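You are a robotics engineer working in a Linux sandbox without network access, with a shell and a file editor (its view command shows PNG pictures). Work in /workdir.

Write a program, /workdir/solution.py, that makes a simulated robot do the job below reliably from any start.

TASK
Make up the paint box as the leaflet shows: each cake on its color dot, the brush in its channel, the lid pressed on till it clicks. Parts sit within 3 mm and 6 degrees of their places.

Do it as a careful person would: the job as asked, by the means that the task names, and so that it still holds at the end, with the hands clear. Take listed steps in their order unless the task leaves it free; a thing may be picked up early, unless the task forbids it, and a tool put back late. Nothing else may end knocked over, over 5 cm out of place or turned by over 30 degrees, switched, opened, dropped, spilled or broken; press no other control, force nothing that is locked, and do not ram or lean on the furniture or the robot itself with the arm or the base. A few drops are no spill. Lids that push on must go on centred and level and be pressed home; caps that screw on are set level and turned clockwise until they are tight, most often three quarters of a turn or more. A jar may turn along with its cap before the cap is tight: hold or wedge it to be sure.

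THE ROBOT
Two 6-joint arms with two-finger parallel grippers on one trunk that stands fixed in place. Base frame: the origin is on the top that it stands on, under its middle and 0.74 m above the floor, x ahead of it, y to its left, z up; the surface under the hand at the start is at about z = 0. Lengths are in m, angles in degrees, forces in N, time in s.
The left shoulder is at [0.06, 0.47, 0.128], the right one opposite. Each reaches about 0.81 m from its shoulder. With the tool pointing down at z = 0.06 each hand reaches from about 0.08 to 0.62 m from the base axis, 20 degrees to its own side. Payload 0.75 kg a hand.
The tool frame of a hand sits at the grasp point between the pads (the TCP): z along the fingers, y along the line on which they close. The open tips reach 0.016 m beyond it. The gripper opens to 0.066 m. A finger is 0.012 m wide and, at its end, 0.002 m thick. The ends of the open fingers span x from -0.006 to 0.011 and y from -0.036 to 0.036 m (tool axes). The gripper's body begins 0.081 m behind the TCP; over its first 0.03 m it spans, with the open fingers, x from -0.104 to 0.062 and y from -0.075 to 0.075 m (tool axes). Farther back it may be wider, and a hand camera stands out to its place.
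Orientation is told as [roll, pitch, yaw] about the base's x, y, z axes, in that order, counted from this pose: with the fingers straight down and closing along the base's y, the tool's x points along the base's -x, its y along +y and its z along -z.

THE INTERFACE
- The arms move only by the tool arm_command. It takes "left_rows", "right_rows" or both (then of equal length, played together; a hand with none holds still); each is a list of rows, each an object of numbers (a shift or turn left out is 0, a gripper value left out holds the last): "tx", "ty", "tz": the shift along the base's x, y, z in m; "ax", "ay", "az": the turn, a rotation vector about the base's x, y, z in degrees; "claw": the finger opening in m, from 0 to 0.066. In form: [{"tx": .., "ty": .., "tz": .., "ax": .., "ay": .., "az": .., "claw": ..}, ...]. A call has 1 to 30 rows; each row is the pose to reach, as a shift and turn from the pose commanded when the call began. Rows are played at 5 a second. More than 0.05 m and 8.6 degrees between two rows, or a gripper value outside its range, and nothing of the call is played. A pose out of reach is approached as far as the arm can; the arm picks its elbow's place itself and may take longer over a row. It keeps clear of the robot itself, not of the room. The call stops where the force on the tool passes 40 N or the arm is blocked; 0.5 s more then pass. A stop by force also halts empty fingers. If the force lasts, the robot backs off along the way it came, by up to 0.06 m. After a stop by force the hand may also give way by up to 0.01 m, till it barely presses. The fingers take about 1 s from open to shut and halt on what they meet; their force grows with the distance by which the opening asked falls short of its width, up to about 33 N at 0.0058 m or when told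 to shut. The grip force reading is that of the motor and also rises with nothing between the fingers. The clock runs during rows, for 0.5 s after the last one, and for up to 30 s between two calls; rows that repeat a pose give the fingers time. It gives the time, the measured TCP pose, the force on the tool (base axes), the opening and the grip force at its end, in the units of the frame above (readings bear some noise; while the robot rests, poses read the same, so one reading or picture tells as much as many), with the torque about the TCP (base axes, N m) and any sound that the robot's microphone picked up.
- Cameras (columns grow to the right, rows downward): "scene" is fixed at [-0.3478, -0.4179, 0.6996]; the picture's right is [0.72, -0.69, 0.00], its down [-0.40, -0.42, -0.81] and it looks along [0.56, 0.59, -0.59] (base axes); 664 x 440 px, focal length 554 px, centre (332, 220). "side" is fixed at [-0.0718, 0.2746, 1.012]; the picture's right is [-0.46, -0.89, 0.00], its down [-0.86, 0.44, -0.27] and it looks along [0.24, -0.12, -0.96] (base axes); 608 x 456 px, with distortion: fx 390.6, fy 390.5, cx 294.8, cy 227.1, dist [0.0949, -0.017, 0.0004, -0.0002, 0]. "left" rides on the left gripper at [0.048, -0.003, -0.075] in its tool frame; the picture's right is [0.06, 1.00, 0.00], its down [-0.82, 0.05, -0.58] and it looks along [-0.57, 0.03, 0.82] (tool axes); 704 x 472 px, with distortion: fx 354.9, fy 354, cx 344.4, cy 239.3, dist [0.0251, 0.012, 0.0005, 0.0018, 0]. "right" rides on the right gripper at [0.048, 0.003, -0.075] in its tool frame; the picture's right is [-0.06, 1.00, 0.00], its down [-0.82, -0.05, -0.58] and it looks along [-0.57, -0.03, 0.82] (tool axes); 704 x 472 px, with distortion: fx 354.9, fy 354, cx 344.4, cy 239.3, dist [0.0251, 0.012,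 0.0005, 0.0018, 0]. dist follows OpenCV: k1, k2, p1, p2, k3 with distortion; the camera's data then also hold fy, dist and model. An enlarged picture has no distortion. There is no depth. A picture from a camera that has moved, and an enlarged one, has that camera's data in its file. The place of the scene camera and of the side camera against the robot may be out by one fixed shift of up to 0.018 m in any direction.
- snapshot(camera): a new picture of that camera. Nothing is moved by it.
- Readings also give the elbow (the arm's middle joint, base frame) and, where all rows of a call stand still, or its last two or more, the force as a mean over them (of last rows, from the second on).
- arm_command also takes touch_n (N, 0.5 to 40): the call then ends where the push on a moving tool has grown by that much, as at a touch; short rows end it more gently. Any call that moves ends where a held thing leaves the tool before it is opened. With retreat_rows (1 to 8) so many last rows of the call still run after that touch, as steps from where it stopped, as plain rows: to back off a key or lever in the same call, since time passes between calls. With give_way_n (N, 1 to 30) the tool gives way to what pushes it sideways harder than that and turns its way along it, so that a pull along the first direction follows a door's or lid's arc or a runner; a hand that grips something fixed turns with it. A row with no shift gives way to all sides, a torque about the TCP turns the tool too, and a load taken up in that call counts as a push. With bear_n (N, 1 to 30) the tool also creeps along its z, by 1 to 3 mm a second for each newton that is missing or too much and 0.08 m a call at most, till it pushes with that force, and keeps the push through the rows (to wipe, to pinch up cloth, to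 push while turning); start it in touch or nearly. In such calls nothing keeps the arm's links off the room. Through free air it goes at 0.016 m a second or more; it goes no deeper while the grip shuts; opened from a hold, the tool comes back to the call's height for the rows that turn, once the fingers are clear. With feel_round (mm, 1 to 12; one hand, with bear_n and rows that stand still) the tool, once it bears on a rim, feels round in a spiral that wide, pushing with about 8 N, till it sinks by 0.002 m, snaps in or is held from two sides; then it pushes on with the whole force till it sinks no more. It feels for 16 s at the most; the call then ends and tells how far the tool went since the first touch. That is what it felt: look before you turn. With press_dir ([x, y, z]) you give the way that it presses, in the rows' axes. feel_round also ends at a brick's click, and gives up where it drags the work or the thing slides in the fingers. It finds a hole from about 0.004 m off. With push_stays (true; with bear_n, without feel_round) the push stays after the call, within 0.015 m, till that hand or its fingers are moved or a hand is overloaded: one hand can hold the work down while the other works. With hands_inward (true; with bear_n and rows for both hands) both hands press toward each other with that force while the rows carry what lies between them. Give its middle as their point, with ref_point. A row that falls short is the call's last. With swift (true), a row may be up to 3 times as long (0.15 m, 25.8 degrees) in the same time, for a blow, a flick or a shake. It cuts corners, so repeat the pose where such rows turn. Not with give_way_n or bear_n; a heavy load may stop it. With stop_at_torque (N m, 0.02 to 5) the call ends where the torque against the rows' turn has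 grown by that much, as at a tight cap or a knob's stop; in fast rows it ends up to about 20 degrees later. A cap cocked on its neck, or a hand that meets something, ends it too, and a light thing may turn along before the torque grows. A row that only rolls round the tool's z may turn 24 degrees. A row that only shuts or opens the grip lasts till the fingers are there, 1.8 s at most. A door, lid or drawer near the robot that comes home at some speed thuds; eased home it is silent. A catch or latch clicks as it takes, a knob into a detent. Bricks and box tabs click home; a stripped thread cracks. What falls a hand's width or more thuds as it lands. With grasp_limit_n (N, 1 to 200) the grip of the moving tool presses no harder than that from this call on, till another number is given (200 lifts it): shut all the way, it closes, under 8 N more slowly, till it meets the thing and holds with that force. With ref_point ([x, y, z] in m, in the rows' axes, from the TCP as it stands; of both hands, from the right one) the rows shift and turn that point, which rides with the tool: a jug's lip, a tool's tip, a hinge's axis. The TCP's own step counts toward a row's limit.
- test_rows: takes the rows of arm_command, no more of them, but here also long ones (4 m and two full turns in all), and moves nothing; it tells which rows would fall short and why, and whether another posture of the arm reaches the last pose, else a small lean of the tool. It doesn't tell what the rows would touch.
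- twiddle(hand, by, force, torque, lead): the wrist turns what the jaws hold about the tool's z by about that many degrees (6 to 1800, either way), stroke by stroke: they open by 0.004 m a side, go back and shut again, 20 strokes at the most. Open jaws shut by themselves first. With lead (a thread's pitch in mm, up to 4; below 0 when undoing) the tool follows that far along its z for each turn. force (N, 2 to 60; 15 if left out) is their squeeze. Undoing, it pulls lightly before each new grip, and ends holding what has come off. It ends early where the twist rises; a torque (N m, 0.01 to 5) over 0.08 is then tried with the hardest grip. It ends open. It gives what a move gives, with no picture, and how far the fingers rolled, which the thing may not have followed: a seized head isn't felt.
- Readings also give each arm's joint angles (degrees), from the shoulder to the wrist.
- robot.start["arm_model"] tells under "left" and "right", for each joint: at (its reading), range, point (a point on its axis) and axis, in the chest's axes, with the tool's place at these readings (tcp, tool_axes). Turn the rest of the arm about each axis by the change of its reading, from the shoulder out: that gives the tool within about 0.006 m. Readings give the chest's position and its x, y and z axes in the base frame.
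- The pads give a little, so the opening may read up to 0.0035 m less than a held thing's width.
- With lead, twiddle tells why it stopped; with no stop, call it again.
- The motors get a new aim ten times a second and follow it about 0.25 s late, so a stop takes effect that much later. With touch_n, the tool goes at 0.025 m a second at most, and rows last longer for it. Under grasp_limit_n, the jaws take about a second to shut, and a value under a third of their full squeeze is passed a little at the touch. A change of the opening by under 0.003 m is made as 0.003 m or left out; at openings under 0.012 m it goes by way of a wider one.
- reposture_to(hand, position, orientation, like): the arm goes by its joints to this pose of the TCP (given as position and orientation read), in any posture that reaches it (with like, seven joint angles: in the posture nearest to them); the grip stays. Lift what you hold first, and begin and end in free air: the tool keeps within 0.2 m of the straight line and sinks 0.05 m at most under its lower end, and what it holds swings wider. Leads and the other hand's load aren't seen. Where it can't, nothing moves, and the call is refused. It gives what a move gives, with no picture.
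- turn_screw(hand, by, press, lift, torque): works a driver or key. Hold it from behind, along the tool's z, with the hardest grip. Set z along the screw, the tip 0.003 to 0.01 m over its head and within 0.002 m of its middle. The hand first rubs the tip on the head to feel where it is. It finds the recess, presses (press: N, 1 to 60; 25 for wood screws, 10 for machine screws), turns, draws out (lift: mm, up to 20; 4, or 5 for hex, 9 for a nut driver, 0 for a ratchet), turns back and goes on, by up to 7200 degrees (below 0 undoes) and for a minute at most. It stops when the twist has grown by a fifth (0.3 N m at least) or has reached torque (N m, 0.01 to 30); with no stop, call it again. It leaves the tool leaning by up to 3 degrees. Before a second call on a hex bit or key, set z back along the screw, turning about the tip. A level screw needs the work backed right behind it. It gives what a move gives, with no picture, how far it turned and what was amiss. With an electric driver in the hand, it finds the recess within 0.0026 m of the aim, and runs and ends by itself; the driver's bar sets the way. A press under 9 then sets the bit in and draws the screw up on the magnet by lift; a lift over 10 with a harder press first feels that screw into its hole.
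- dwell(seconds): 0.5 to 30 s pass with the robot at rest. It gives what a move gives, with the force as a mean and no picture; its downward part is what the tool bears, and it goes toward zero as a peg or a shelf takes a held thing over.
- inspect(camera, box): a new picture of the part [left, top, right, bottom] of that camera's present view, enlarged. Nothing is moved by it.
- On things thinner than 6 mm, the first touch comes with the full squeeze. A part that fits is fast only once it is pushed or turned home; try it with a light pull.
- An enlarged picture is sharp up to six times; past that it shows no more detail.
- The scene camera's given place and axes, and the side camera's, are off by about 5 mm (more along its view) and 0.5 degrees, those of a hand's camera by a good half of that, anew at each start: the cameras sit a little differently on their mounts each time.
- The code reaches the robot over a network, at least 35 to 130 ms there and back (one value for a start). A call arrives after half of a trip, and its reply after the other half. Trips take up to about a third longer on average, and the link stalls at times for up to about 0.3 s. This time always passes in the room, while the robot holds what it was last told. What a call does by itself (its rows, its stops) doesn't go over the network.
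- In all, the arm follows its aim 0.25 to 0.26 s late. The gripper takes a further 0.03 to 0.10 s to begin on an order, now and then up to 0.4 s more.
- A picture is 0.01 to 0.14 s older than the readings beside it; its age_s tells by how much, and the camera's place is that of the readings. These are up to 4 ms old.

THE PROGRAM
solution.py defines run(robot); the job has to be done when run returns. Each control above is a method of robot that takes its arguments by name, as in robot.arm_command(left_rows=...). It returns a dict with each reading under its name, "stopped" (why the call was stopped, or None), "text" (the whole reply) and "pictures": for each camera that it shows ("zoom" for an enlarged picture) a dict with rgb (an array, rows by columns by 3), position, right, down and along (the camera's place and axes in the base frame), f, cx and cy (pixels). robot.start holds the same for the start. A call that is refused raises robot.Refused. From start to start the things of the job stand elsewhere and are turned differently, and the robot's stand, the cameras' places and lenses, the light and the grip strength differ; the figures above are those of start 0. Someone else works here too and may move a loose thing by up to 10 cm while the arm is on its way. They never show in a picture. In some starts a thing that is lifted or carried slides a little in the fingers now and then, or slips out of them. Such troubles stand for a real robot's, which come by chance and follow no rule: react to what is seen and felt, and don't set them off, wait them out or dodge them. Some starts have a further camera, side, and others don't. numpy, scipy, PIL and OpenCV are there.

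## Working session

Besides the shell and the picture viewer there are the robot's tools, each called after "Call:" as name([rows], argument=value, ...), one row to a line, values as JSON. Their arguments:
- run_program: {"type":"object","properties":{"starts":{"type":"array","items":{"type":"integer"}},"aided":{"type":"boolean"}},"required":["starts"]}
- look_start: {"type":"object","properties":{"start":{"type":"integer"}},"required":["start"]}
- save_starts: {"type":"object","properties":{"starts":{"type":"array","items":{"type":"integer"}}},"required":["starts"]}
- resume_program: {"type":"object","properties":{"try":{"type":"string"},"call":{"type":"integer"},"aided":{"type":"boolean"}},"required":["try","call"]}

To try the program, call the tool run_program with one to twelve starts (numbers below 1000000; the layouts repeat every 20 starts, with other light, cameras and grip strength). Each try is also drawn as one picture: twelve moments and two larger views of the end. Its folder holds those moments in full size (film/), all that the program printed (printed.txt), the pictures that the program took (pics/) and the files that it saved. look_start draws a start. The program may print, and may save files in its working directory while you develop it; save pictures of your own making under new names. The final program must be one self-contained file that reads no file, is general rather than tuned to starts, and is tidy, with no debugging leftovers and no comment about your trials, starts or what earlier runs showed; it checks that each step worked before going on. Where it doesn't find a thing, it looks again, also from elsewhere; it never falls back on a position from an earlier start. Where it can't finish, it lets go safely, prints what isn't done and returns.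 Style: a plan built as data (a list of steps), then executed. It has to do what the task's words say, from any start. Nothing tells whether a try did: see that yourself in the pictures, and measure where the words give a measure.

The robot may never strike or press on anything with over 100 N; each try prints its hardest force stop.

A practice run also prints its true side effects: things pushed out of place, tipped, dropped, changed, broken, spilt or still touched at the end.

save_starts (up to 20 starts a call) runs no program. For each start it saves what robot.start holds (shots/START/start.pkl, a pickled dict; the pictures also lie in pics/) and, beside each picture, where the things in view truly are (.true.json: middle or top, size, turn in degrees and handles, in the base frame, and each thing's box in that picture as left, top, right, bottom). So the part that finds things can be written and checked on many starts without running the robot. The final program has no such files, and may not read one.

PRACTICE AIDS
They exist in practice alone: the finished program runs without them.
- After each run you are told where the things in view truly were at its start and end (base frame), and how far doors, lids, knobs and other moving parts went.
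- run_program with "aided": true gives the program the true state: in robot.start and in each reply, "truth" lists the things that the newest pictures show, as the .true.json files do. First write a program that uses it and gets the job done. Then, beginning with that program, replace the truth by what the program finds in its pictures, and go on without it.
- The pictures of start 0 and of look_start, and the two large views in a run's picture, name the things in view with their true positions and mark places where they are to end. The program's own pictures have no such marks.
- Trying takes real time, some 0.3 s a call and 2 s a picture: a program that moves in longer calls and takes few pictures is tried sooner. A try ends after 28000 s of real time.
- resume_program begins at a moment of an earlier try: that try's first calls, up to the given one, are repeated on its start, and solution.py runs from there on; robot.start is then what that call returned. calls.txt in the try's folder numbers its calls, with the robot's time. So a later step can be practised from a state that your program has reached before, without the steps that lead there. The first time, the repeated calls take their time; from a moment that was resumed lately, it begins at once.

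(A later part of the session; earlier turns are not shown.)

```bash
cd /workdir && ls && wc -l src/*.py && cat build.py ed.py ds.py x7.py dev.py
```

```text
an.py
base.py
build.py
cal.pkl
cal.py
dev.py
ds.py
ed.py
kin.pkl
kin.py
kin2.py
lib.py
mkseen.py
mont.py
old
pics
plot.py
runs
shots
solution.py
src
start0
summ.py
t.py
t2.py
v
x1.py
x2.py
x3.py
x4.py
x5.py
x6.py
x7.py
  114 src/a_geo.py
  183 src/b_view.py
  278 src/c_arm.py
  195 src/d_case.py
  230 src/e_cakes.py
   65 src/ee_long.py
  114 src/f_room.py
  284 src/g_bench.py
  236 src/h_cakes.py
  103 src/i_brush.py
   98 src/j_lid.py
   98 src/k_plan.py
 1998 total
import glob,sys
s=''.join(open(f).read() for f in sorted(glob.glob('/workdir/src/*.py')))
for extra in sys.argv[1:]: s+='\n'+open(extra).read()
open('/workdir/solution.py','w').write(s.rstrip()+'\n')
def sub(path,old,new,count=1):
    s=open(path).read(); assert s.count(old)>=1,(path,old[:60]); open(path,'w').write(s.replace(old,new) if count==0 else s.replace(old,new,count))
def between(path,a,b,new):
    s=open(path).read(); i=s.index(a); j=s.index(b,i) if b else len(s); open(path,'w').write(s[:i]+new+s[j:])
GEO,VIEW,ARM,CASE,CAKE,LONG,ROOM,BENCH,HC,HB,HL,PLAN=['src/'+n+'.py' for n in 'a_geo b_view c_arm d_case e_cakes ee_long f_room g_bench h_cakes i_brush j_lid k_plan'.split()]
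exec(open('/workdir/lib.py').read())
from mont import mont
def load(run):
    d=pickle.load(open(run+'/log.pkl','rb'))
    fs=sorted(glob.glob(run+'/pics/*_zoom.png'),key=lambda f:int(f.split('/')[-1].split('_')[0]))
    for i,(e,f) in enumerate(zip(d['log'],fs)): e['file']=f; e['i']=i
    if len(fs)!=len(d['log']): print('count mismatch',run,len(fs),len(d['log']))
    arms={}
    for n in d['cal']:
        a=Arm(Fake(d['start']),n); a.mount,a.offsets,a.case=d['cal'][n][:3]
        if len(d['cal'][n])>3: a.base=d['cal'][n][3]
        arms[n]=a
    return d,arms
def view(e,arms=None):
    p=dict(e['pic'],rgb=cv2.imread(e['file'])[...,::-1])
    if arms is None: v=View(p,e['joints'],e['eye'],e['tip'],e['opening'])
    else:
        a=arms[e['h']]; tip=a.tip_at(e['joints']); v=View(p,e['joints'],tip@a.mount,tip,e['opening'])
    v.n=e['n']; v.i=e['i']; return v
RUNS=['runs/005_start20']+sorted(glob.glob('runs/006_*'))
def truth_of(e,arm,d):
    """true cake centres in this arm's frame, by colour (matched to the start list)"""
    T0=[t for t in d['start']['truth'] if t['name']=='paint cake']
    cy=[t for t in d['start']['truth'] if t['name']=='paint brush'][0]['centre'][1]*1000
    M=arm.case@inv(frame((272,cy,9)))
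    now=[t for t in (e['truth'] or []) if t['name']=='paint cake']
    out={}
    for c,t in zip(COLOURS,T0):
        if any(norm(np.subtract(u['centre'],t['centre']))<0.002 for u in now): out[c]=(carry(M,np.array(t['centre'])*1000),t)
    return out
def ortho(v,pose,xr,yr,k=5,z=0):
    """rows = x, cols = y of the pose's frame"""
    ys=np.arange(yr[0],yr[1],1/k); xs=np.arange(xr[0],xr[1],1/k)
    P=np.stack([*np.meshgrid(xs,ys,indexing='ij'),np.full((len(xs),len(ys)),z)],-1)
    px=v.project(carry(pose,P)); im=np.clip(v.sample(px),0,255).astype(np.uint8)[...,::-1].copy()
    im[((px<0)|(px>v.size-1)).any(-1)]=0
    return im
def ticks(im,xr,yr,k=5,step=10):
    for y in range(int(np.ceil(yr[0]/step))*step,int(yr[1]),step):
        u=int((y-yr[0])*k); cv2.line(im,(u,0),(u,8),(0,0,0)); cv2.putText(im,str(y),(u+2,18),0,.35,(0,0,0))
    for x in range(int(np.ceil(xr[0]/5))*5,int(xr[1]),5):
        u=int((x-xr[0])*k); cv2.line(im,(0,u),(8,u),(0,0,0)); cv2.putText(im,str(x),(10,u+3),0,.35,(0,0,0))
    return im
_run=run; _init=Bench.__init__; BEN=[None]
def init(self,robot): _init(self,robot); BEN[0]=self; watch(self)
Bench.__init__=init
_attempt=attempt
def attempt(bench,step,troubles):
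    if step.action in (check_cakes,place_brush,close_lid): save(bench)
    say('STEP',step.what)
    return _attempt(bench,step,troubles)
def run(robot):
    robot=Spy(robot)
    try: _run(robot)
    except Exception: say(traceback.format_exc()); print(traceback.format_exc()[-600:])
    finally: dump(robot,BEN[0])
import pickle,time,traceback,base64
np.set_printoptions(precision=2,suppress=True,linewidth=200)
LOG=[]; TAG=['']; LINES=[]; SPY=[None]; MOVES=[]
def fmt(a):
    if isinstance(a,(float,np.floating)): return '%.2f'%a
    if isinstance(a,(np.ndarray,list,tuple)) and len(a) and not isinstance(a[0],str): return '['+' '.join('%.2f'%x for x in np.ravel(a))+']'
    return str(a)
def say(*a,quiet=False):
    LINES.append('%4d|%3d '%(SPY[0].n,len(LOG)-1)+' '.join(fmt(x) for x in a))
class Spy:
    def __init__(s,robot): s.r=robot; s.start=robot.start; s.Refused=robot.Refused; s.n=0; s.truth=robot.start.get('truth'); SPY[0]=s; s.time=0
    def __getattr__(s,name):
        def f(**kw):
            s.n+=1; r=getattr(s.r,name)(**kw)
            if 'truth' in r: s.truth=r['truth']
            s.time=r.get('time',s.time)
            if name in('arm_command','test_rows','dwell'):
                extra=[l for l in r['text'].split('\n') if not l.startswith(('time','left_','right_','chest','left joints','right joints','every row is in'))]
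                if extra: say('   [%s]'%name,' | '.join(extra)[:260 if name!='test_rows' else 110])
            if name=='inspect': s.pic={k:v for k,v in r['pictures']['zoom'].items() if k!='rgb'}
            return r
        return f
_look=Arm.look
def look(self,*a,**k):
    v=_look(self,*a,**k); v.n=self.robot.n
    LOG.append(dict(n=self.robot.n,h=self.name,tag=TAG[0],pic=self.robot.pic,joints=v.joints,eye=v.eye,tip=v.tip,opening=v.opening,truth=self.robot.truth,state=STATE[0]())); return v
STATE=[lambda:None]
Arm.look=look
_steer=Arm.steer
def steer(self,path,**k):
    m=dict(h=self.name,q0=self.joints.copy(),aim0=self.aim.copy(),lead0=self.lead.copy(),path=np.array(path),k=k,tip0=self.tip)
    r=_steer(self,path,**k)
    MOVES.append(dict(m,n=self.robot.n,q1=self.joints.copy(),aim1=self.aim.copy(),cut=r,tip1=self.tip,want=self.tip_at(path[-1]),force=self.reply[self.name+'_wrist_force'])); return r
Arm.steer=steer
def dump(robot,b):
    st={k:v for k,v in robot.start.items()}
    st['pictures']={c:{**p,'rgb':np.zeros((p['rgb'].shape[0],p['rgb'].shape[1],0),np.uint8)} for c,p in st['pictures'].items()}
    pickle.dump(dict(start=st,log=LOG,cal=cal_of(b),moves=MOVES,saved=SAVED),open('log.pkl','wb'))
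    say('END time',robot.time)
    open('log.txt','w').write('\n'.join(LINES)+'\n')
SAVED={}
def save(b):
    SAVED[SPY[0].n]=pickle.dumps(dict(arms={n:{k:v for k,v in a.__dict__.items() if k not in('robot','reply')} for n,a in b.arms.items()},
        active=b.active and b.active.name,rest={k:v for k,v in b.__dict__.items() if k not in('arms','active','sightings','open_views')}))
    say('SAVED')
def restore(robot,blob):
    d=pickle.loads(base64.b64decode(blob)); b=Bench.__new__(Bench); b.__dict__.update(d['rest']); b.sightings={}; b.arms={}
    for n,v in d['arms'].items():
        a=Arm.__new__(Arm); a.__dict__.update(v); a.robot=robot; a.reply=robot.start; b.arms[n]=a
    b.active=b.arms.get(d['active']); return b
def watch(b):
    STATE[0]=lambda:dict(case=b.case,board=b.board,parts=dict(b.parts),held=b.held,cakes=dict(b.cakes),filled=dict(b.filled))
def cal_of(b): return {a.name:(a.mount,a.offsets,b.case,a.base) for a in b.arms.values()}
```

```bash
cd /workdir && cat src/a_geo.py src/b_view.py
```

```text
"""Make up the paint box: cakes on their dots, brush in its channel, lid pressed on.

Each arm first calibrates itself on the case with its hand camera.  Every grasp and
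every placement is then aimed by fitting the known shapes of the parts to fresh
pictures, and is checked before the next one.  Lengths are in mm, angles in degrees.
"""
import collections
import contextlib
import copy
import itertools
import math
import re

import cv2
import numpy as np

# ------------------------------------------------------------------ geometry

X, Y, Z = np.eye(3)
DOWN = np.diag([-1.0, 1.0, -1.0])
SIGNS = np.array(list(itertools.product((-1.0, 1.0), repeat=3)))
inv = np.linalg.inv
norm = np.linalg.norm


class Trouble(Exception):
    """A step didn't work out; the message says what was seen or felt."""


def turn(vector):
    """Rotation matrix of a rotation vector."""
    return cv2.Rodrigues(np.radians(np.asarray(vector, float)))[0]


def turn_vector(rotation):
    return np.degrees(cv2.Rodrigues(np.ascontiguousarray(rotation))[0].ravel())


def frame(position=(0, 0, 0), rotation=np.eye(3)):
    pose = np.eye(4)
    pose[:3, :3], pose[:3, 3] = rotation, position
    return pose


def nudge(six):
    return frame(six[:3], turn(six[3:]))


def moved(pose, shift=(0, 0, 0), spin=(0, 0, 0)):
    """The pose shifted, and turned about its own origin, in the outer frame's axes."""
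    return frame(pose[:3, 3] + shift, turn(spin) @ pose[:3, :3])


def gap(goal, pose):
    """The shift and the turn that take the pose to the goal."""
    return np.r_[goal[:3, 3] - pose[:3, 3], turn_vector(goal[:3, :3] @ pose[:3, :3].T)]


def carry(pose, points):
    return np.asarray(points) @ pose[:3, :3].T + pose[:3, 3]


def unit(vectors):
    return vectors / np.maximum(norm(vectors, axis=-1, keepdims=True), 1e-9)


def angle(a, b):
    return math.degrees(math.acos(np.clip(unit(a) @ unit(b), -1, 1)))


def spin_onto(a, b):
    """The least turn that takes one direction to another."""
    return unit(np.cross(a, b)) * angle(a, b)


def heading(vector):
    return math.degrees(math.atan2(vector[1], vector[0]))


def along(start, end, count):
    """Points spread evenly over a segment."""
    share = (np.arange(count)[:, None] + 0.5) / count
    return np.asarray(start, float) * (1 - share) + np.asarray(end, float) * share


def box_distance(points, pose, half):
    """Distance from each point to a box; below 0 inside it."""
    beyond = np.abs(carry(inv(pose), points)) - half
    return norm(np.maximum(beyond, 0), axis=-1) + np.minimum(beyond.max(-1), 0)


def hidden(points, eye, pose, half):
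    """Which points a box hides from the eye."""
    local = inv(pose)
    start = carry(local, points)
    way = carry(local, eye) - start
    way[np.abs(way) < 1e-9] = 1e-9
    a, b = (-np.asarray(half) - start) / way, (np.asarray(half) - start) / way
    enter, leave = np.minimum(a, b).max(1), np.maximum(a, b).min(1)
    return (enter < leave) & (leave > 0)


def solve(misfit, start, spread, scale=1.0, rounds=4):
    """Robust least squares; the unknowns are expected within `spread` of zero."""
    x = np.array(start, float)
    firmness = 1 / np.asarray(spread, float) ** 2
    for _ in range(rounds):
        errors = misfit(x)
        slopes = np.array([misfit(x + step) - errors for step in np.eye(len(x)) * 0.01]).T * 100
        weighted = slopes.T / (1 + (errors / scale) ** 2)
        x -= np.linalg.solve(weighted @ slopes + np.diag(firmness), weighted @ errors + firmness * x)
    return x


# ------------------------------------------------------------------ pictures

DARKER = (-0.58, -0.58, -0.58)      # how the colour changes going outward over an edge
BRIGHTER = (0.58, 0.58, 0.58)
TO_WOOD = (1.2, 0.0, -1.2)
ANY = (0.0, 0.0, 0.0)

# Outline of a finger as the camera sees it: x, distance outward from the pad, z (tip frame).
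FINGER = np.array([[5, 0, 0], [5, 1.5, 0], [-5, 0, 0], [-29.7, 6.6, -75], [19.7, 35.4, -75], [0, 60, -80]])


def camera_pose(picture):
    axes = np.c_[picture["right"], picture["down"], picture["along"]]
    return frame(np.array(picture["position"]) * 1000, turn(turn_vector(axes)))


def toned(colours):
    return 100 * np.log(colours + 20)


class Edges:
    """Points on a part's edges, with the edge's way, its outward side and its contrast."""

    def __init__(self, rows=(), ratios=False):
        self.rows = np.vstack([np.zeros((0, 12)), *rows])
        self.ratios = ratios                            # colours count by their ratios, as under shade
        self.points, self.ways, self.outward, self.contrast = np.split(self.rows, 4, axis=1)

    @staticmethod
    def line(start, end, outward, contrast, count):
        rest = np.r_[unit(np.subtract(end, start)), outward, contrast]
        return np.c_[along(start, end, count), np.tile(rest, (count, 1))]

    def only(self, keep):
        return Edges([self.rows[keep]], self.ratios)


class Hits:
    """Where the edges of a part were found in a view."""

    def __init__(self, view, points, pixels, normals, sought):
        self.view, self.points, self.pixels, self.normals = view, points, pixels, normals
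        self.sought = sought

    def misfit(self, pose, eye=None):
        """Distances in pixels from the edges of the part at this pose."""
        return ((self.view.project(carry(pose, self.points), eye) - self.pixels) * self.normals).sum(1)


class View:
    """An undistorted picture of a hand camera, with the hand's place and opening."""

    def __init__(self, picture, joints, eye, tip, opening):
        self.rgb = cv2.GaussianBlur(picture["rgb"].astype(np.float32), (0, 0), 0.8)
        self.size = np.array(self.rgb.shape[1::-1])
        self.f = picture["f"]
        self.centre = np.array([picture["cx"], picture["cy"]]) - 0.5
        self.joints, self.eye, self.tip, self.opening = joints, eye, tip, opening
        self.hsv = cv2.cvtColor(self.rgb / 255, cv2.COLOR_RGB2HSV)
        self.fingers = self.finger_mask()
        slopes = np.gradient(toned(self.rgb), axis=(0, 1))
        self.sharpness = np.sqrt(sum((slope ** 2).sum(2) for slope in slopes))

    def project(self, points, eye=None):
        eye = self.eye if eye is None else eye
        local = (np.asarray(points) - eye[:3, 3]) @ eye[:3, :3]
        return local[..., :2] / np.maximum(local[..., 2:], 1.0) * self.f + self.centre

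    def on_plane(self, pixels, height):
        """The points at this height that the pixels show."""
        flat = (np.atleast_2d(pixels) - self.centre) / self.f
        rays = np.c_[flat, np.ones(len(flat))] @ self.eye[:3, :3].T
        return self.eye[:3, 3] + rays * (height - self.eye[2, 3]) / np.minimum(rays[:, 2:], -0.05)

    def scale(self, point):
        """Pixels to the mm at a point."""
        return self.f / max((point - self.eye[:3, 3]) @ self.eye[:3, 2], 20.0)

    def shape(self, points):
        """Mask of the convex hull of some points."""
        mask = np.zeros(self.size[::-1], np.uint8)
        corners = np.clip(self.project(points), -2e4, 2e4) * 8
        cv2.fillConvexPoly(mask, cv2.convexHull(corners.round().astype(np.int32)), 1, cv2.LINE_8, 3)
        return mask

    def finger_mask(self):
        mask = np.zeros(self.size[::-1], np.uint8)
        for side in (-1, 1):
            outline = (FINGER + Y * self.opening / 2) * (1, side, 1)
            mask |= self.shape(carry(self.tip, outline))
        return mask

    def shows(self, points, margin=3):
        """Which points lie in the picture and clear of the fingers by so many pixels."""
        pixels = self.project(points)
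        covered = cv2.dilate(self.fingers, np.ones((2 * int(margin) + 1,) * 2, np.uint8))
        u, v = np.clip(pixels.round().astype(int), 0, self.size - 1).T
        return ((pixels > margin) & (pixels < self.size - 1 - margin)).all(1) & (covered[v, u] == 0)

    def sample(self, pixels):
        pixels = np.asarray(pixels, np.float32)
        grid = pixels if pixels.ndim == 3 else pixels[None]
        colours = cv2.remap(self.rgb, grid[..., 0], grid[..., 1], cv2.INTER_LINEAR,
                            borderMode=cv2.BORDER_REPLICATE)
        return colours.reshape(*pixels.shape[:-1], 3)

    def seek(self, edges, pose, reach, least=5.0):
        """Look across each edge point, up to `reach` pixels, for the step in colour."""
        if not len(edges.points):
            return Hits(self, np.zeros((0, 3)), np.zeros((0, 2)), np.zeros((0, 2)), 0)
        pixels = self.project(carry(pose, edges.points))
        ways = self.project(carry(pose, edges.points + 0.1 * edges.ways)) - pixels
        out = self.project(carry(pose, edges.points + 0.1 * edges.outward)) - pixels
        normals = unit(np.c_[ways[:, 1], -ways[:, 0]])
        normals *= np.where((normals * out).sum(1) < 0, -1, 1)[:, None]
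        steps = np.arange(-math.ceil(reach) - 2, math.ceil(reach) + 2.1, 0.5)
        lines = pixels[:, None] + normals[:, None] * steps[:, None]
        profile = sum(self.sample(lines + unit(ways)[:, None] * k) for k in (-1.5, 0, 1.5)) / 3
        plain, steps = profile[:, 3:] - profile[:, :-3], steps[:-3] + 0.75
        change = toned(profile[:, 3:]) - toned(profile[:, :-3]) if edges.ratios else plain
        strength = np.where(edges.contrast.any(1)[:, None],
                            (change * edges.contrast[:, None]).sum(2), norm(change, axis=2))
        before, here, after = strength[:, :-2], strength[:, 1:-1], strength[:, 2:]
        peaks = here * ((here >= before) & (here > after)) * np.exp(-0.5 * (steps[1:-1] / reach) ** 2)
        rows, best = np.arange(len(pixels)), peaks.argmax(1) + 1
        found = (peaks.max(1) > 0) & (strength[rows, best] > least)
        if edges.ratios:                                # ratios draw an edge toward its dark side
            strength = (plain * unit(plain[rows, best])[:, None]).sum(2)
            for _ in range(4):
                best = np.clip(best + np.argmax([strength[rows, best + k] for k in (-1, 0, 1)], 0) - 1, 1, len(steps) - 2)
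        before, here, after = (strength[rows, best + k] for k in (-1, 0, 1))
        offset = steps[best] + np.clip(0.25 * (before - after) / np.minimum(before - 2 * here + after, -1e-6), -0.5, 0.5)
        found &= np.abs(offset) <= reach
        pixels = pixels + normals * offset[:, None]
        return Hits(self, edges.points[found], pixels[found], normals[found], len(found))


def track(views, edges_in, pose, spread, reaches, least=5.0):
    """Fit a part's pose to its edges.  `spread` is how far it may be off, in its own axes.

    Returns the pose and the share of the edge points that agree with it.
    """
    x = np.zeros(6)
    for reach in reaches:
        now = pose @ nudge(x)
        scales = [view.scale(now[:3, 3]) for view in views]
        hits = [view.seek(edges_in(view, now), now, max(reach * scale, 2.0), least)
                for view, scale in zip(views, scales)]

        def misfit(six):
            return np.concatenate([found.misfit(pose @ nudge(six)) for found in hits]) / 1.5

        x = solve(misfit, x, spread, scale=max(0.5, 0.2 * reach * max(scales)), rounds=3)
    pose = pose @ nudge(x)
    close = sum((np.abs(found.misfit(pose)) < max(1.2, 0.3 * scale)).sum()
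                for found, scale in zip(hits, scales))
    return pose, close / max(sum(found.sought for found in hits), 12)


def best_fit(fits):
    """Of some (pose, score), the one with the highest score."""
    return max(fits, key=lambda fit: fit[1])


def locate(view, height, marks, yaws=range(0, 360, 4)):
    """The level pose that best puts a part's marks, each a mask and its points, where a view has them."""
    grid = np.stack(np.meshgrid(np.arange(20, 520, 2.0), np.arange(-480, 480, 2.0), [height], indexing="ij"), -1)[:, :, 0]
    pixels = view.project(grid).astype(np.float32)
    maps = [cv2.remap(cv2.dilate(mask.astype(np.float32), np.ones((3, 3))), pixels[..., 0], pixels[..., 1],
                      cv2.INTER_LINEAR) for mask, _ in marks]
    maps = [cv2.GaussianBlur(cv2.dilate(plan, np.ones((3, 3))), (0, 0), 1.2) for plan in maps]
    best = (None, -1.0)
    for yaw in yaws:
        votes = 0
        for plan, (_, points) in zip(maps, marks):
            kernel = np.zeros((145, 145), np.float32)
            np.add.at(kernel, tuple(((points @ turn(Z * yaw).T)[:, :2] / 2 + 72).round().astype(int).T), 1)
            votes = votes + cv2.filter2D(plan, -1, kernel, borderType=cv2.BORDER_CONSTANT)
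        if votes.max() > best[1]:
            best = frame(grid[np.unravel_index(votes.argmax(), votes.shape)], turn(Z * yaw)), votes.max()
    return best[0], best[1] / sum(len(points) for _, points in marks)
```

```bash
cd /workdir && cat src/c_arm.py
```

```text
# ------------------------------------------------------------------ arms

USED = [0, 1, 3, 4, 5, 6]                               # the six joints among the seven readings
TIP = frame((3.45, 0.0, 16.3))                          # middle between the fingertips, from the TCP
PLAY = np.array([0.19, 1.0, 0.42, 0.09, 0.2, 0.13])     # half of each joint's friction dead band
OFFSET_SPREAD = np.r_[[1.5] * 5, 2.5, [0.15] * 2, [0.4] * 2, [1.2] * 3, [0.3] * 3]
WIDE = 66.0
REACH = 565.0                                           # from a shoulder, with the fingers pointing down


class Arm:
    """One arm: calibrated kinematics, and moves that make up for the joints' friction.

    Poses are those of the tip frame: the tool's axes, set between the ends of the fingers.
    """

    def __init__(self, robot, name):
        self.robot, self.name = robot, name
        self.side = 1 if name == "left" else -1
        start = robot.start
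        model = start["arm_model"][name]
        chest = frame(np.array(start["chest position"]) * 1000, np.array(start["chest axes"]).T)
        self.rest = np.array(model["at"])[USED]
        self.limits = np.array(model["range"])[USED]
        self.pivots = carry(chest, np.array(model["point"])[USED] * 1000)
        self.axes = unit(np.array(model["axis"])[USED] @ chest[:3, :3].T)
        tool_axes = turn(turn_vector(chest[:3, :3] @ np.array(model["tool_axes"]).T))
        self.home = frame(carry(chest, np.array(model["tcp"]) * 1000), tool_axes)
        picture = start["pictures"][name]
        self.lens = picture["f"], np.array([picture["cx"], picture["cy"]])
        self.frame_size = np.array(picture["rgb"].shape[1::-1])
        self.mount = inv(self.home @ TIP) @ camera_pose(picture)        # the camera in the tip frame
        self.offsets = np.zeros(len(OFFSET_SPREAD))     # joint zeros, sag, and the hand's seat
        self.base = np.eye(4)
        self.joints = self.rest.copy()
        self.aim = self.rest.copy()                     # the joint angles that were last asked for
        self.lead = np.zeros(6)                         # aim less reading, midway in the dead band
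        self.opening = self.claw = WIDE
        self.reply = start
        self.clicked = False                            # set by a click heard during a move

    # -- kinematics

    def chain(self, joints):
        """The TCP by the nominal model, with the joints' axes and pivots."""
        rotation, shift, axes, pivots = np.eye(3), np.zeros(3), [], []
        for axis, pivot, change in zip(self.axes, self.pivots, joints - self.rest):
            axes.append(rotation @ axis)
            pivots.append(rotation @ pivot + shift)
            rotation = rotation @ turn(axis * change)
            shift = pivots[-1] - rotation @ pivot
        return frame(shift, rotation) @ self.home, np.array(axes), np.array(pivots)

    def tip_at(self, joints, offsets=None):
        """Where the fingertips truly are at these joint readings."""
        offsets = self.offsets if offsets is None else offsets
        tcp, axes, pivots = self.chain(joints)
        masses = np.array([pivots[1] + pivots[2], pivots[2] + pivots[4], pivots[4] + tcp[:3, 3]]) / 2
        levers = np.array([masses[min(j - 1, 2):].sum(0) - (3 - min(j - 1, 2)) * pivots[j]
                           for j in range(1, 5)])
        loads = 0.0075 * (axes[1:5, 1] * levers[:, 0] - axes[1:5, 0] * levers[:, 1])
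        bent = joints + offsets[:6] + np.r_[0, offsets[6:10] * loads, 0]
        return self.base @ self.chain(bent)[0] @ TIP @ nudge(offsets[10:])

    def rates(self, joints, point=None):
        """Shift of a point of the hand, and turn, for one degree of each joint."""
        tcp, axes, pivots = self.chain(joints)
        point = tcp[:3, 3] if point is None else point
        return np.r_[np.radians(np.cross(axes, point - pivots).T), axes.T]

    def true_rates(self, point=(0, 0, 0)):
        """The same by the calibrated model, at the present posture, for a point in the tip frame."""
        now = self.tip @ frame(point)
        return np.array([gap(self.tip_at(self.joints + step) @ frame(point), now) for step in np.eye(6) / 10]).T * 10

    def joints_for(self, goal, seed, model=None):
        """Joint readings that bring the tip (or `model`) to the goal; None if there are none."""
        joints = np.array(seed, float)
        for _ in range(40):
            now = (model or self.tip_at)(joints)
            error = gap(goal, now)
            if np.abs(error).max() < 0.005:
                return joints
            step = np.linalg.lstsq(self.rates(joints, now[:3, 3]), error, rcond=1e-5)[0]
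            joints += step / max(1.0, np.abs(step).max() / 20)
        return None

    def posture(self, goal, margin=7):
        """The elbow-up posture for a tip pose, if it lies within the joints' ranges by a margin."""
        bearing = heading(goal[:3, 3] - self.pivots[0]) - heading(self.home[:3, 3] - self.pivots[0])
        seed = np.array([self.rest[0] + bearing * self.axes[0, 2], 15, 90, 0, 75, 0])
        error = gap(goal, self.chain(seed)[0])
        seed[5] = error[5] * np.sign(self.axes[5, 2])
        joints = self.joints_for(goal, seed)
        if joints is None:
            return None
        joints[5] = (joints[5] + 180) % 360 - 180
        lowest = np.maximum(self.limits[:, 0], (-999, -999, 25, -999, 8, -999))
        return joints if ((joints > lowest + margin) & (joints < self.limits[:, 1] - margin)).all() else None

    def reaches(self, pose, extra=0.0):
        return norm((pose[:3, 3] - self.pivots[0])[:2]) < REACH + extra

    @property
    def tip(self):
        return self.tip_at(self.joints)

    # -- readings

    def read(self):
        """Take in the last reply; its reading of the TCP is finer than those of the joints."""
        told = {key: self.reply[f"{self.name}_{key}"]
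                for key in ("position", "orientation", "joint angles", "gripper_width")}
        roll, pitch, yaw = told["orientation"]
        tcp = frame(np.array(told["position"]) * 1000, turn(Z * yaw) @ turn(Y * pitch) @ turn(X * roll) @ DOWN)
        rough = np.array(told["joint angles"])[USED]
        fine = self.joints_for(tcp, rough, lambda joints: self.chain(joints)[0])
        self.joints = rough if fine is None else fine
        self.opening = told["gripper_width"] * 1000

    def look(self, points=None, margin=0.0):
        """A picture, enlarged to the given points and so many mm round them."""
        low, high = np.zeros(2), self.frame_size.astype(float)
        if points is not None:
            local = carry(inv(self.tip @ self.mount), np.atleast_2d(points))
            depth = np.maximum(local[:, 2:], 20)
            pixels = local[:, :2] / depth * self.lens[0] + self.lens[1]
            rim = margin * self.lens[0] / depth
            first, last = (pixels - rim).min(0), (pixels + rim).max(0)
            span = self.frame_size * np.clip(((last - first) / self.frame_size).max(), 0.18, 1)
            low = np.clip((first + last - span) / 2, 0, self.frame_size - span)
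            high = low + span
        box = [int(round(value)) for value in (*low, *high)]
        picture = self.robot.inspect(camera=self.name, box=box)["pictures"]["zoom"]
        tip = self.tip
        return View(picture, self.joints.copy(), tip @ self.mount, tip, self.opening)

    # -- moves

    def play(self, aims, claw=None, **options):
        """Play rows given as joint aims.  Returns why they were cut short, if they were."""
        if claw is not None:
            self.claw = float(np.clip(claw, 0, WIDE))
        steps = []
        for last, aim in zip([self.aim, *aims], aims):
            stride = gap(self.chain(aim)[0], self.chain(last)[0])
            count = max(1, math.ceil(norm(stride[:3]) / 46), math.ceil(norm(stride[3:]) / 8.2))
            steps += [last + (aim - last) * (k + 1) / count for k in range(count)]
        for first in range(0, len(steps), 21):
            part = steps[first:first + 21]
            self.reply = self.robot.arm_command(**{self.name + "_rows": self.rows(part)}, **options)
            self.read()
            self.clicked |= bool(re.search(r"heard:.*(snap|click)", self.reply["text"]))
            cut = self.reply["stopped"] or ("out of reach" in self.reply["text"] and "out of reach")
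            if cut:
                self.aim = self.joints + self.lead * ("now the measured one" not in self.reply["text"])
                return cut
            self.aim = part[-1].copy()
        return None

    def rows(self, aims):
        """Joint aims as rows of a command; their turns may pass half a circle."""
        origin, rows, spin = self.chain(self.aim)[0], [], np.zeros(3)
        for aim in aims:
            step = gap(self.chain(aim)[0], origin)
            spin = min(step[3:], step[3:] - 360 * unit(step[3:]), key=lambda each: norm(each - spin))
            values = *(step[:3] / 1000), *spin, self.claw / 1000
            rows.append(dict(zip(("tx", "ty", "tz", "ax", "ay", "az", "claw"), map(float, values))))
        return rows

    def permits(self, path, skip=0):
        """Whether the robot would follow a joint path, bar its first rows, without meeting itself."""
        aims = [joints + self.lead for joints in path[::-1][::len(path) // 29 + 1][::-1]]
        try:
            text = self.robot.test_rows(**{self.name + "_rows": self.rows(aims)})["text"]
        except self.robot.Refused:
            return False
        short = re.search(r"fall short: row ([\d, ]+)", text)
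        return "short" not in text or bool(short) and max(map(int, re.findall(r"\d+", short[1]))) <= skip

    def allows(self, *goals):
        """Whether the arm can take these tip poses, with some room to its own base and to the trunk."""
        nearer = [moved(goal, 7 * unit((post - goal[:3, 3]) * (1, 1, 0)))
                  for goal in (goals[0], goals[-1]) for post in (self.pivots[0], np.zeros(3))]
        path = [self.posture(goal) for goal in goals]
        if any(joints is None for joints in path):
            return False
        path += [joints for joints in map(self.posture, nearer) if joints is not None]
        return self.permits([*np.linspace(self.joints, path[0], 6)[1:-1], *path], skip=4)

    def steer(self, path, hold=1, touching=False, **options):
        """Take the joints along a path: each aim leads by the dead band, and rests in its middle."""
        aims, last, ways = [], self.joints, np.zeros(6)
        for joints in path:
            ways = np.where(np.abs(joints - last) > 1e-3, np.sign(joints - last), ways)
            aims.append(np.where(ways == 0, self.aim, joints + self.lead + ways * PLAY))
            last = joints
        cut = self.play([*aims, *[aims[-1]] * hold, aims[-1] - ways * PLAY], **options)
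        if not cut and not touching:
            self.lead = np.where(ways == 0, self.lead, self.aim - self.joints)
        return cut

    def route(self, goals, pace):
        """Joint path along straight lines through tip poses; the wrist turns the way that is open."""
        path, pose, joints = [], self.tip, self.joints
        for goal in goals:
            end = self.posture(goal, 1.5)
            if end is None:
                raise Trouble(f"the {self.name} hand can't reach {goal[:3, 3].round()}")
            step = gap(goal, pose)
            count = math.ceil(max(norm(step[:3]) / pace, norm(step[3:]) / 6, 1,
                                  np.abs(end - joints).max() / 6.5))
            first = joints
            for share in np.arange(1, count + 1) / count:
                between = first + (end - first) * share
                target = frame(pose[:3, 3] + step[:3] * share, self.tip_at(between)[:3, :3])
                joints = self.joints_for(target, between)
                joints = between if joints is None else joints
                path.append(joints)
            pose = goal
        return path

    def go(self, *goals, pace=28.0, hold=1, **options):
        """Move through tip poses, to within a few mm."""
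        stopped = self.steer(self.route(goals, pace), hold=hold, **options)
        if stopped:
            raise Trouble(f"the {self.name} hand was stopped: {stopped}")

    def inch(self, goal, point=(0, 0, 0), sink=True, touching=False, rows=2):
        """A short move that takes `point` of the hand to its place at the goal, or just over it.

        Friction makes the large joints unfit for small steps to and fro, so the shoulder
        only ever lowers the hand and the wrist does the rest.
        """
        tip, rates = self.tip, self.true_rates(point)
        error = np.r_[carry(goal, point) - carry(tip, point), gap(goal, tip)[3:]]
        step = np.zeros(6)
        step[[1, 3, 4, 5]] = np.linalg.solve(rates[np.ix_((0, 1, 2, 5), (1, 3, 4, 5))], error[[0, 1, 2, 5]])
        if not sink or step[1] * rates[2, 1] > -0.3:
            step[1], step[3:] = 0, np.linalg.solve(rates[(0, 1, 5), 3:], error[[0, 1, 5]])
        step[np.abs(step) < 0.05] = 0
        if self.steer([self.joints + step * (k + 1) / rows for k in range(rows)], touching=touching):
            raise Trouble(f"the {self.name} hand met something: {self.reply['stopped']}")

    def above(self, goal, height):
        """The pose over a goal from which inching down ends with the goal's lean."""
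        joints = self.posture(goal, 0)
        if joints is None:
            return moved(goal, Z * height)
        rates = self.rates(joints, goal[:3, 3])
        step = np.linalg.solve(rates[np.ix_((0, 1, 2, 5), (1, 3, 4, 5))], [0, 0, height, 0])
        return moved(goal, Z * height, rates[3:, (1, 3, 4, 5)] @ step)

    def off(self, goal, point=(0, 0, 0)):
        """Where `point` of the hand is, counted from its place at the goal."""
        return carry(self.tip, point) - carry(goal, point)

    def settle(self, goal, within, point=(0, 0, 0), tries=3):
        """Bring `point` of the hand over its place at the goal."""
        for _ in range(tries):
            if norm(self.off(goal, point)[:2]) > within:
                self.inch(goal, point, sink=False, rows=1)

    def lower(self, goal, point=(0, 0, 0), within=1.0):
        """Come straight down to a tip pose, in steps that get shorter."""
        for _ in range(5):
            height = self.off(goal, point)[2]
            if height < 1.1:
                break
            self.inch(moved(goal, Z * (0.3 * height if height > 5 else 0.2)), point, touching=height < 5)
            if self.off(goal, point)[2] > 2:
                self.settle(goal, 1.5 * within, point, 1)

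    def grip(self, opening, **options):
        self.play([self.aim] * 3, claw=opening, **options)
        return self.opening
```

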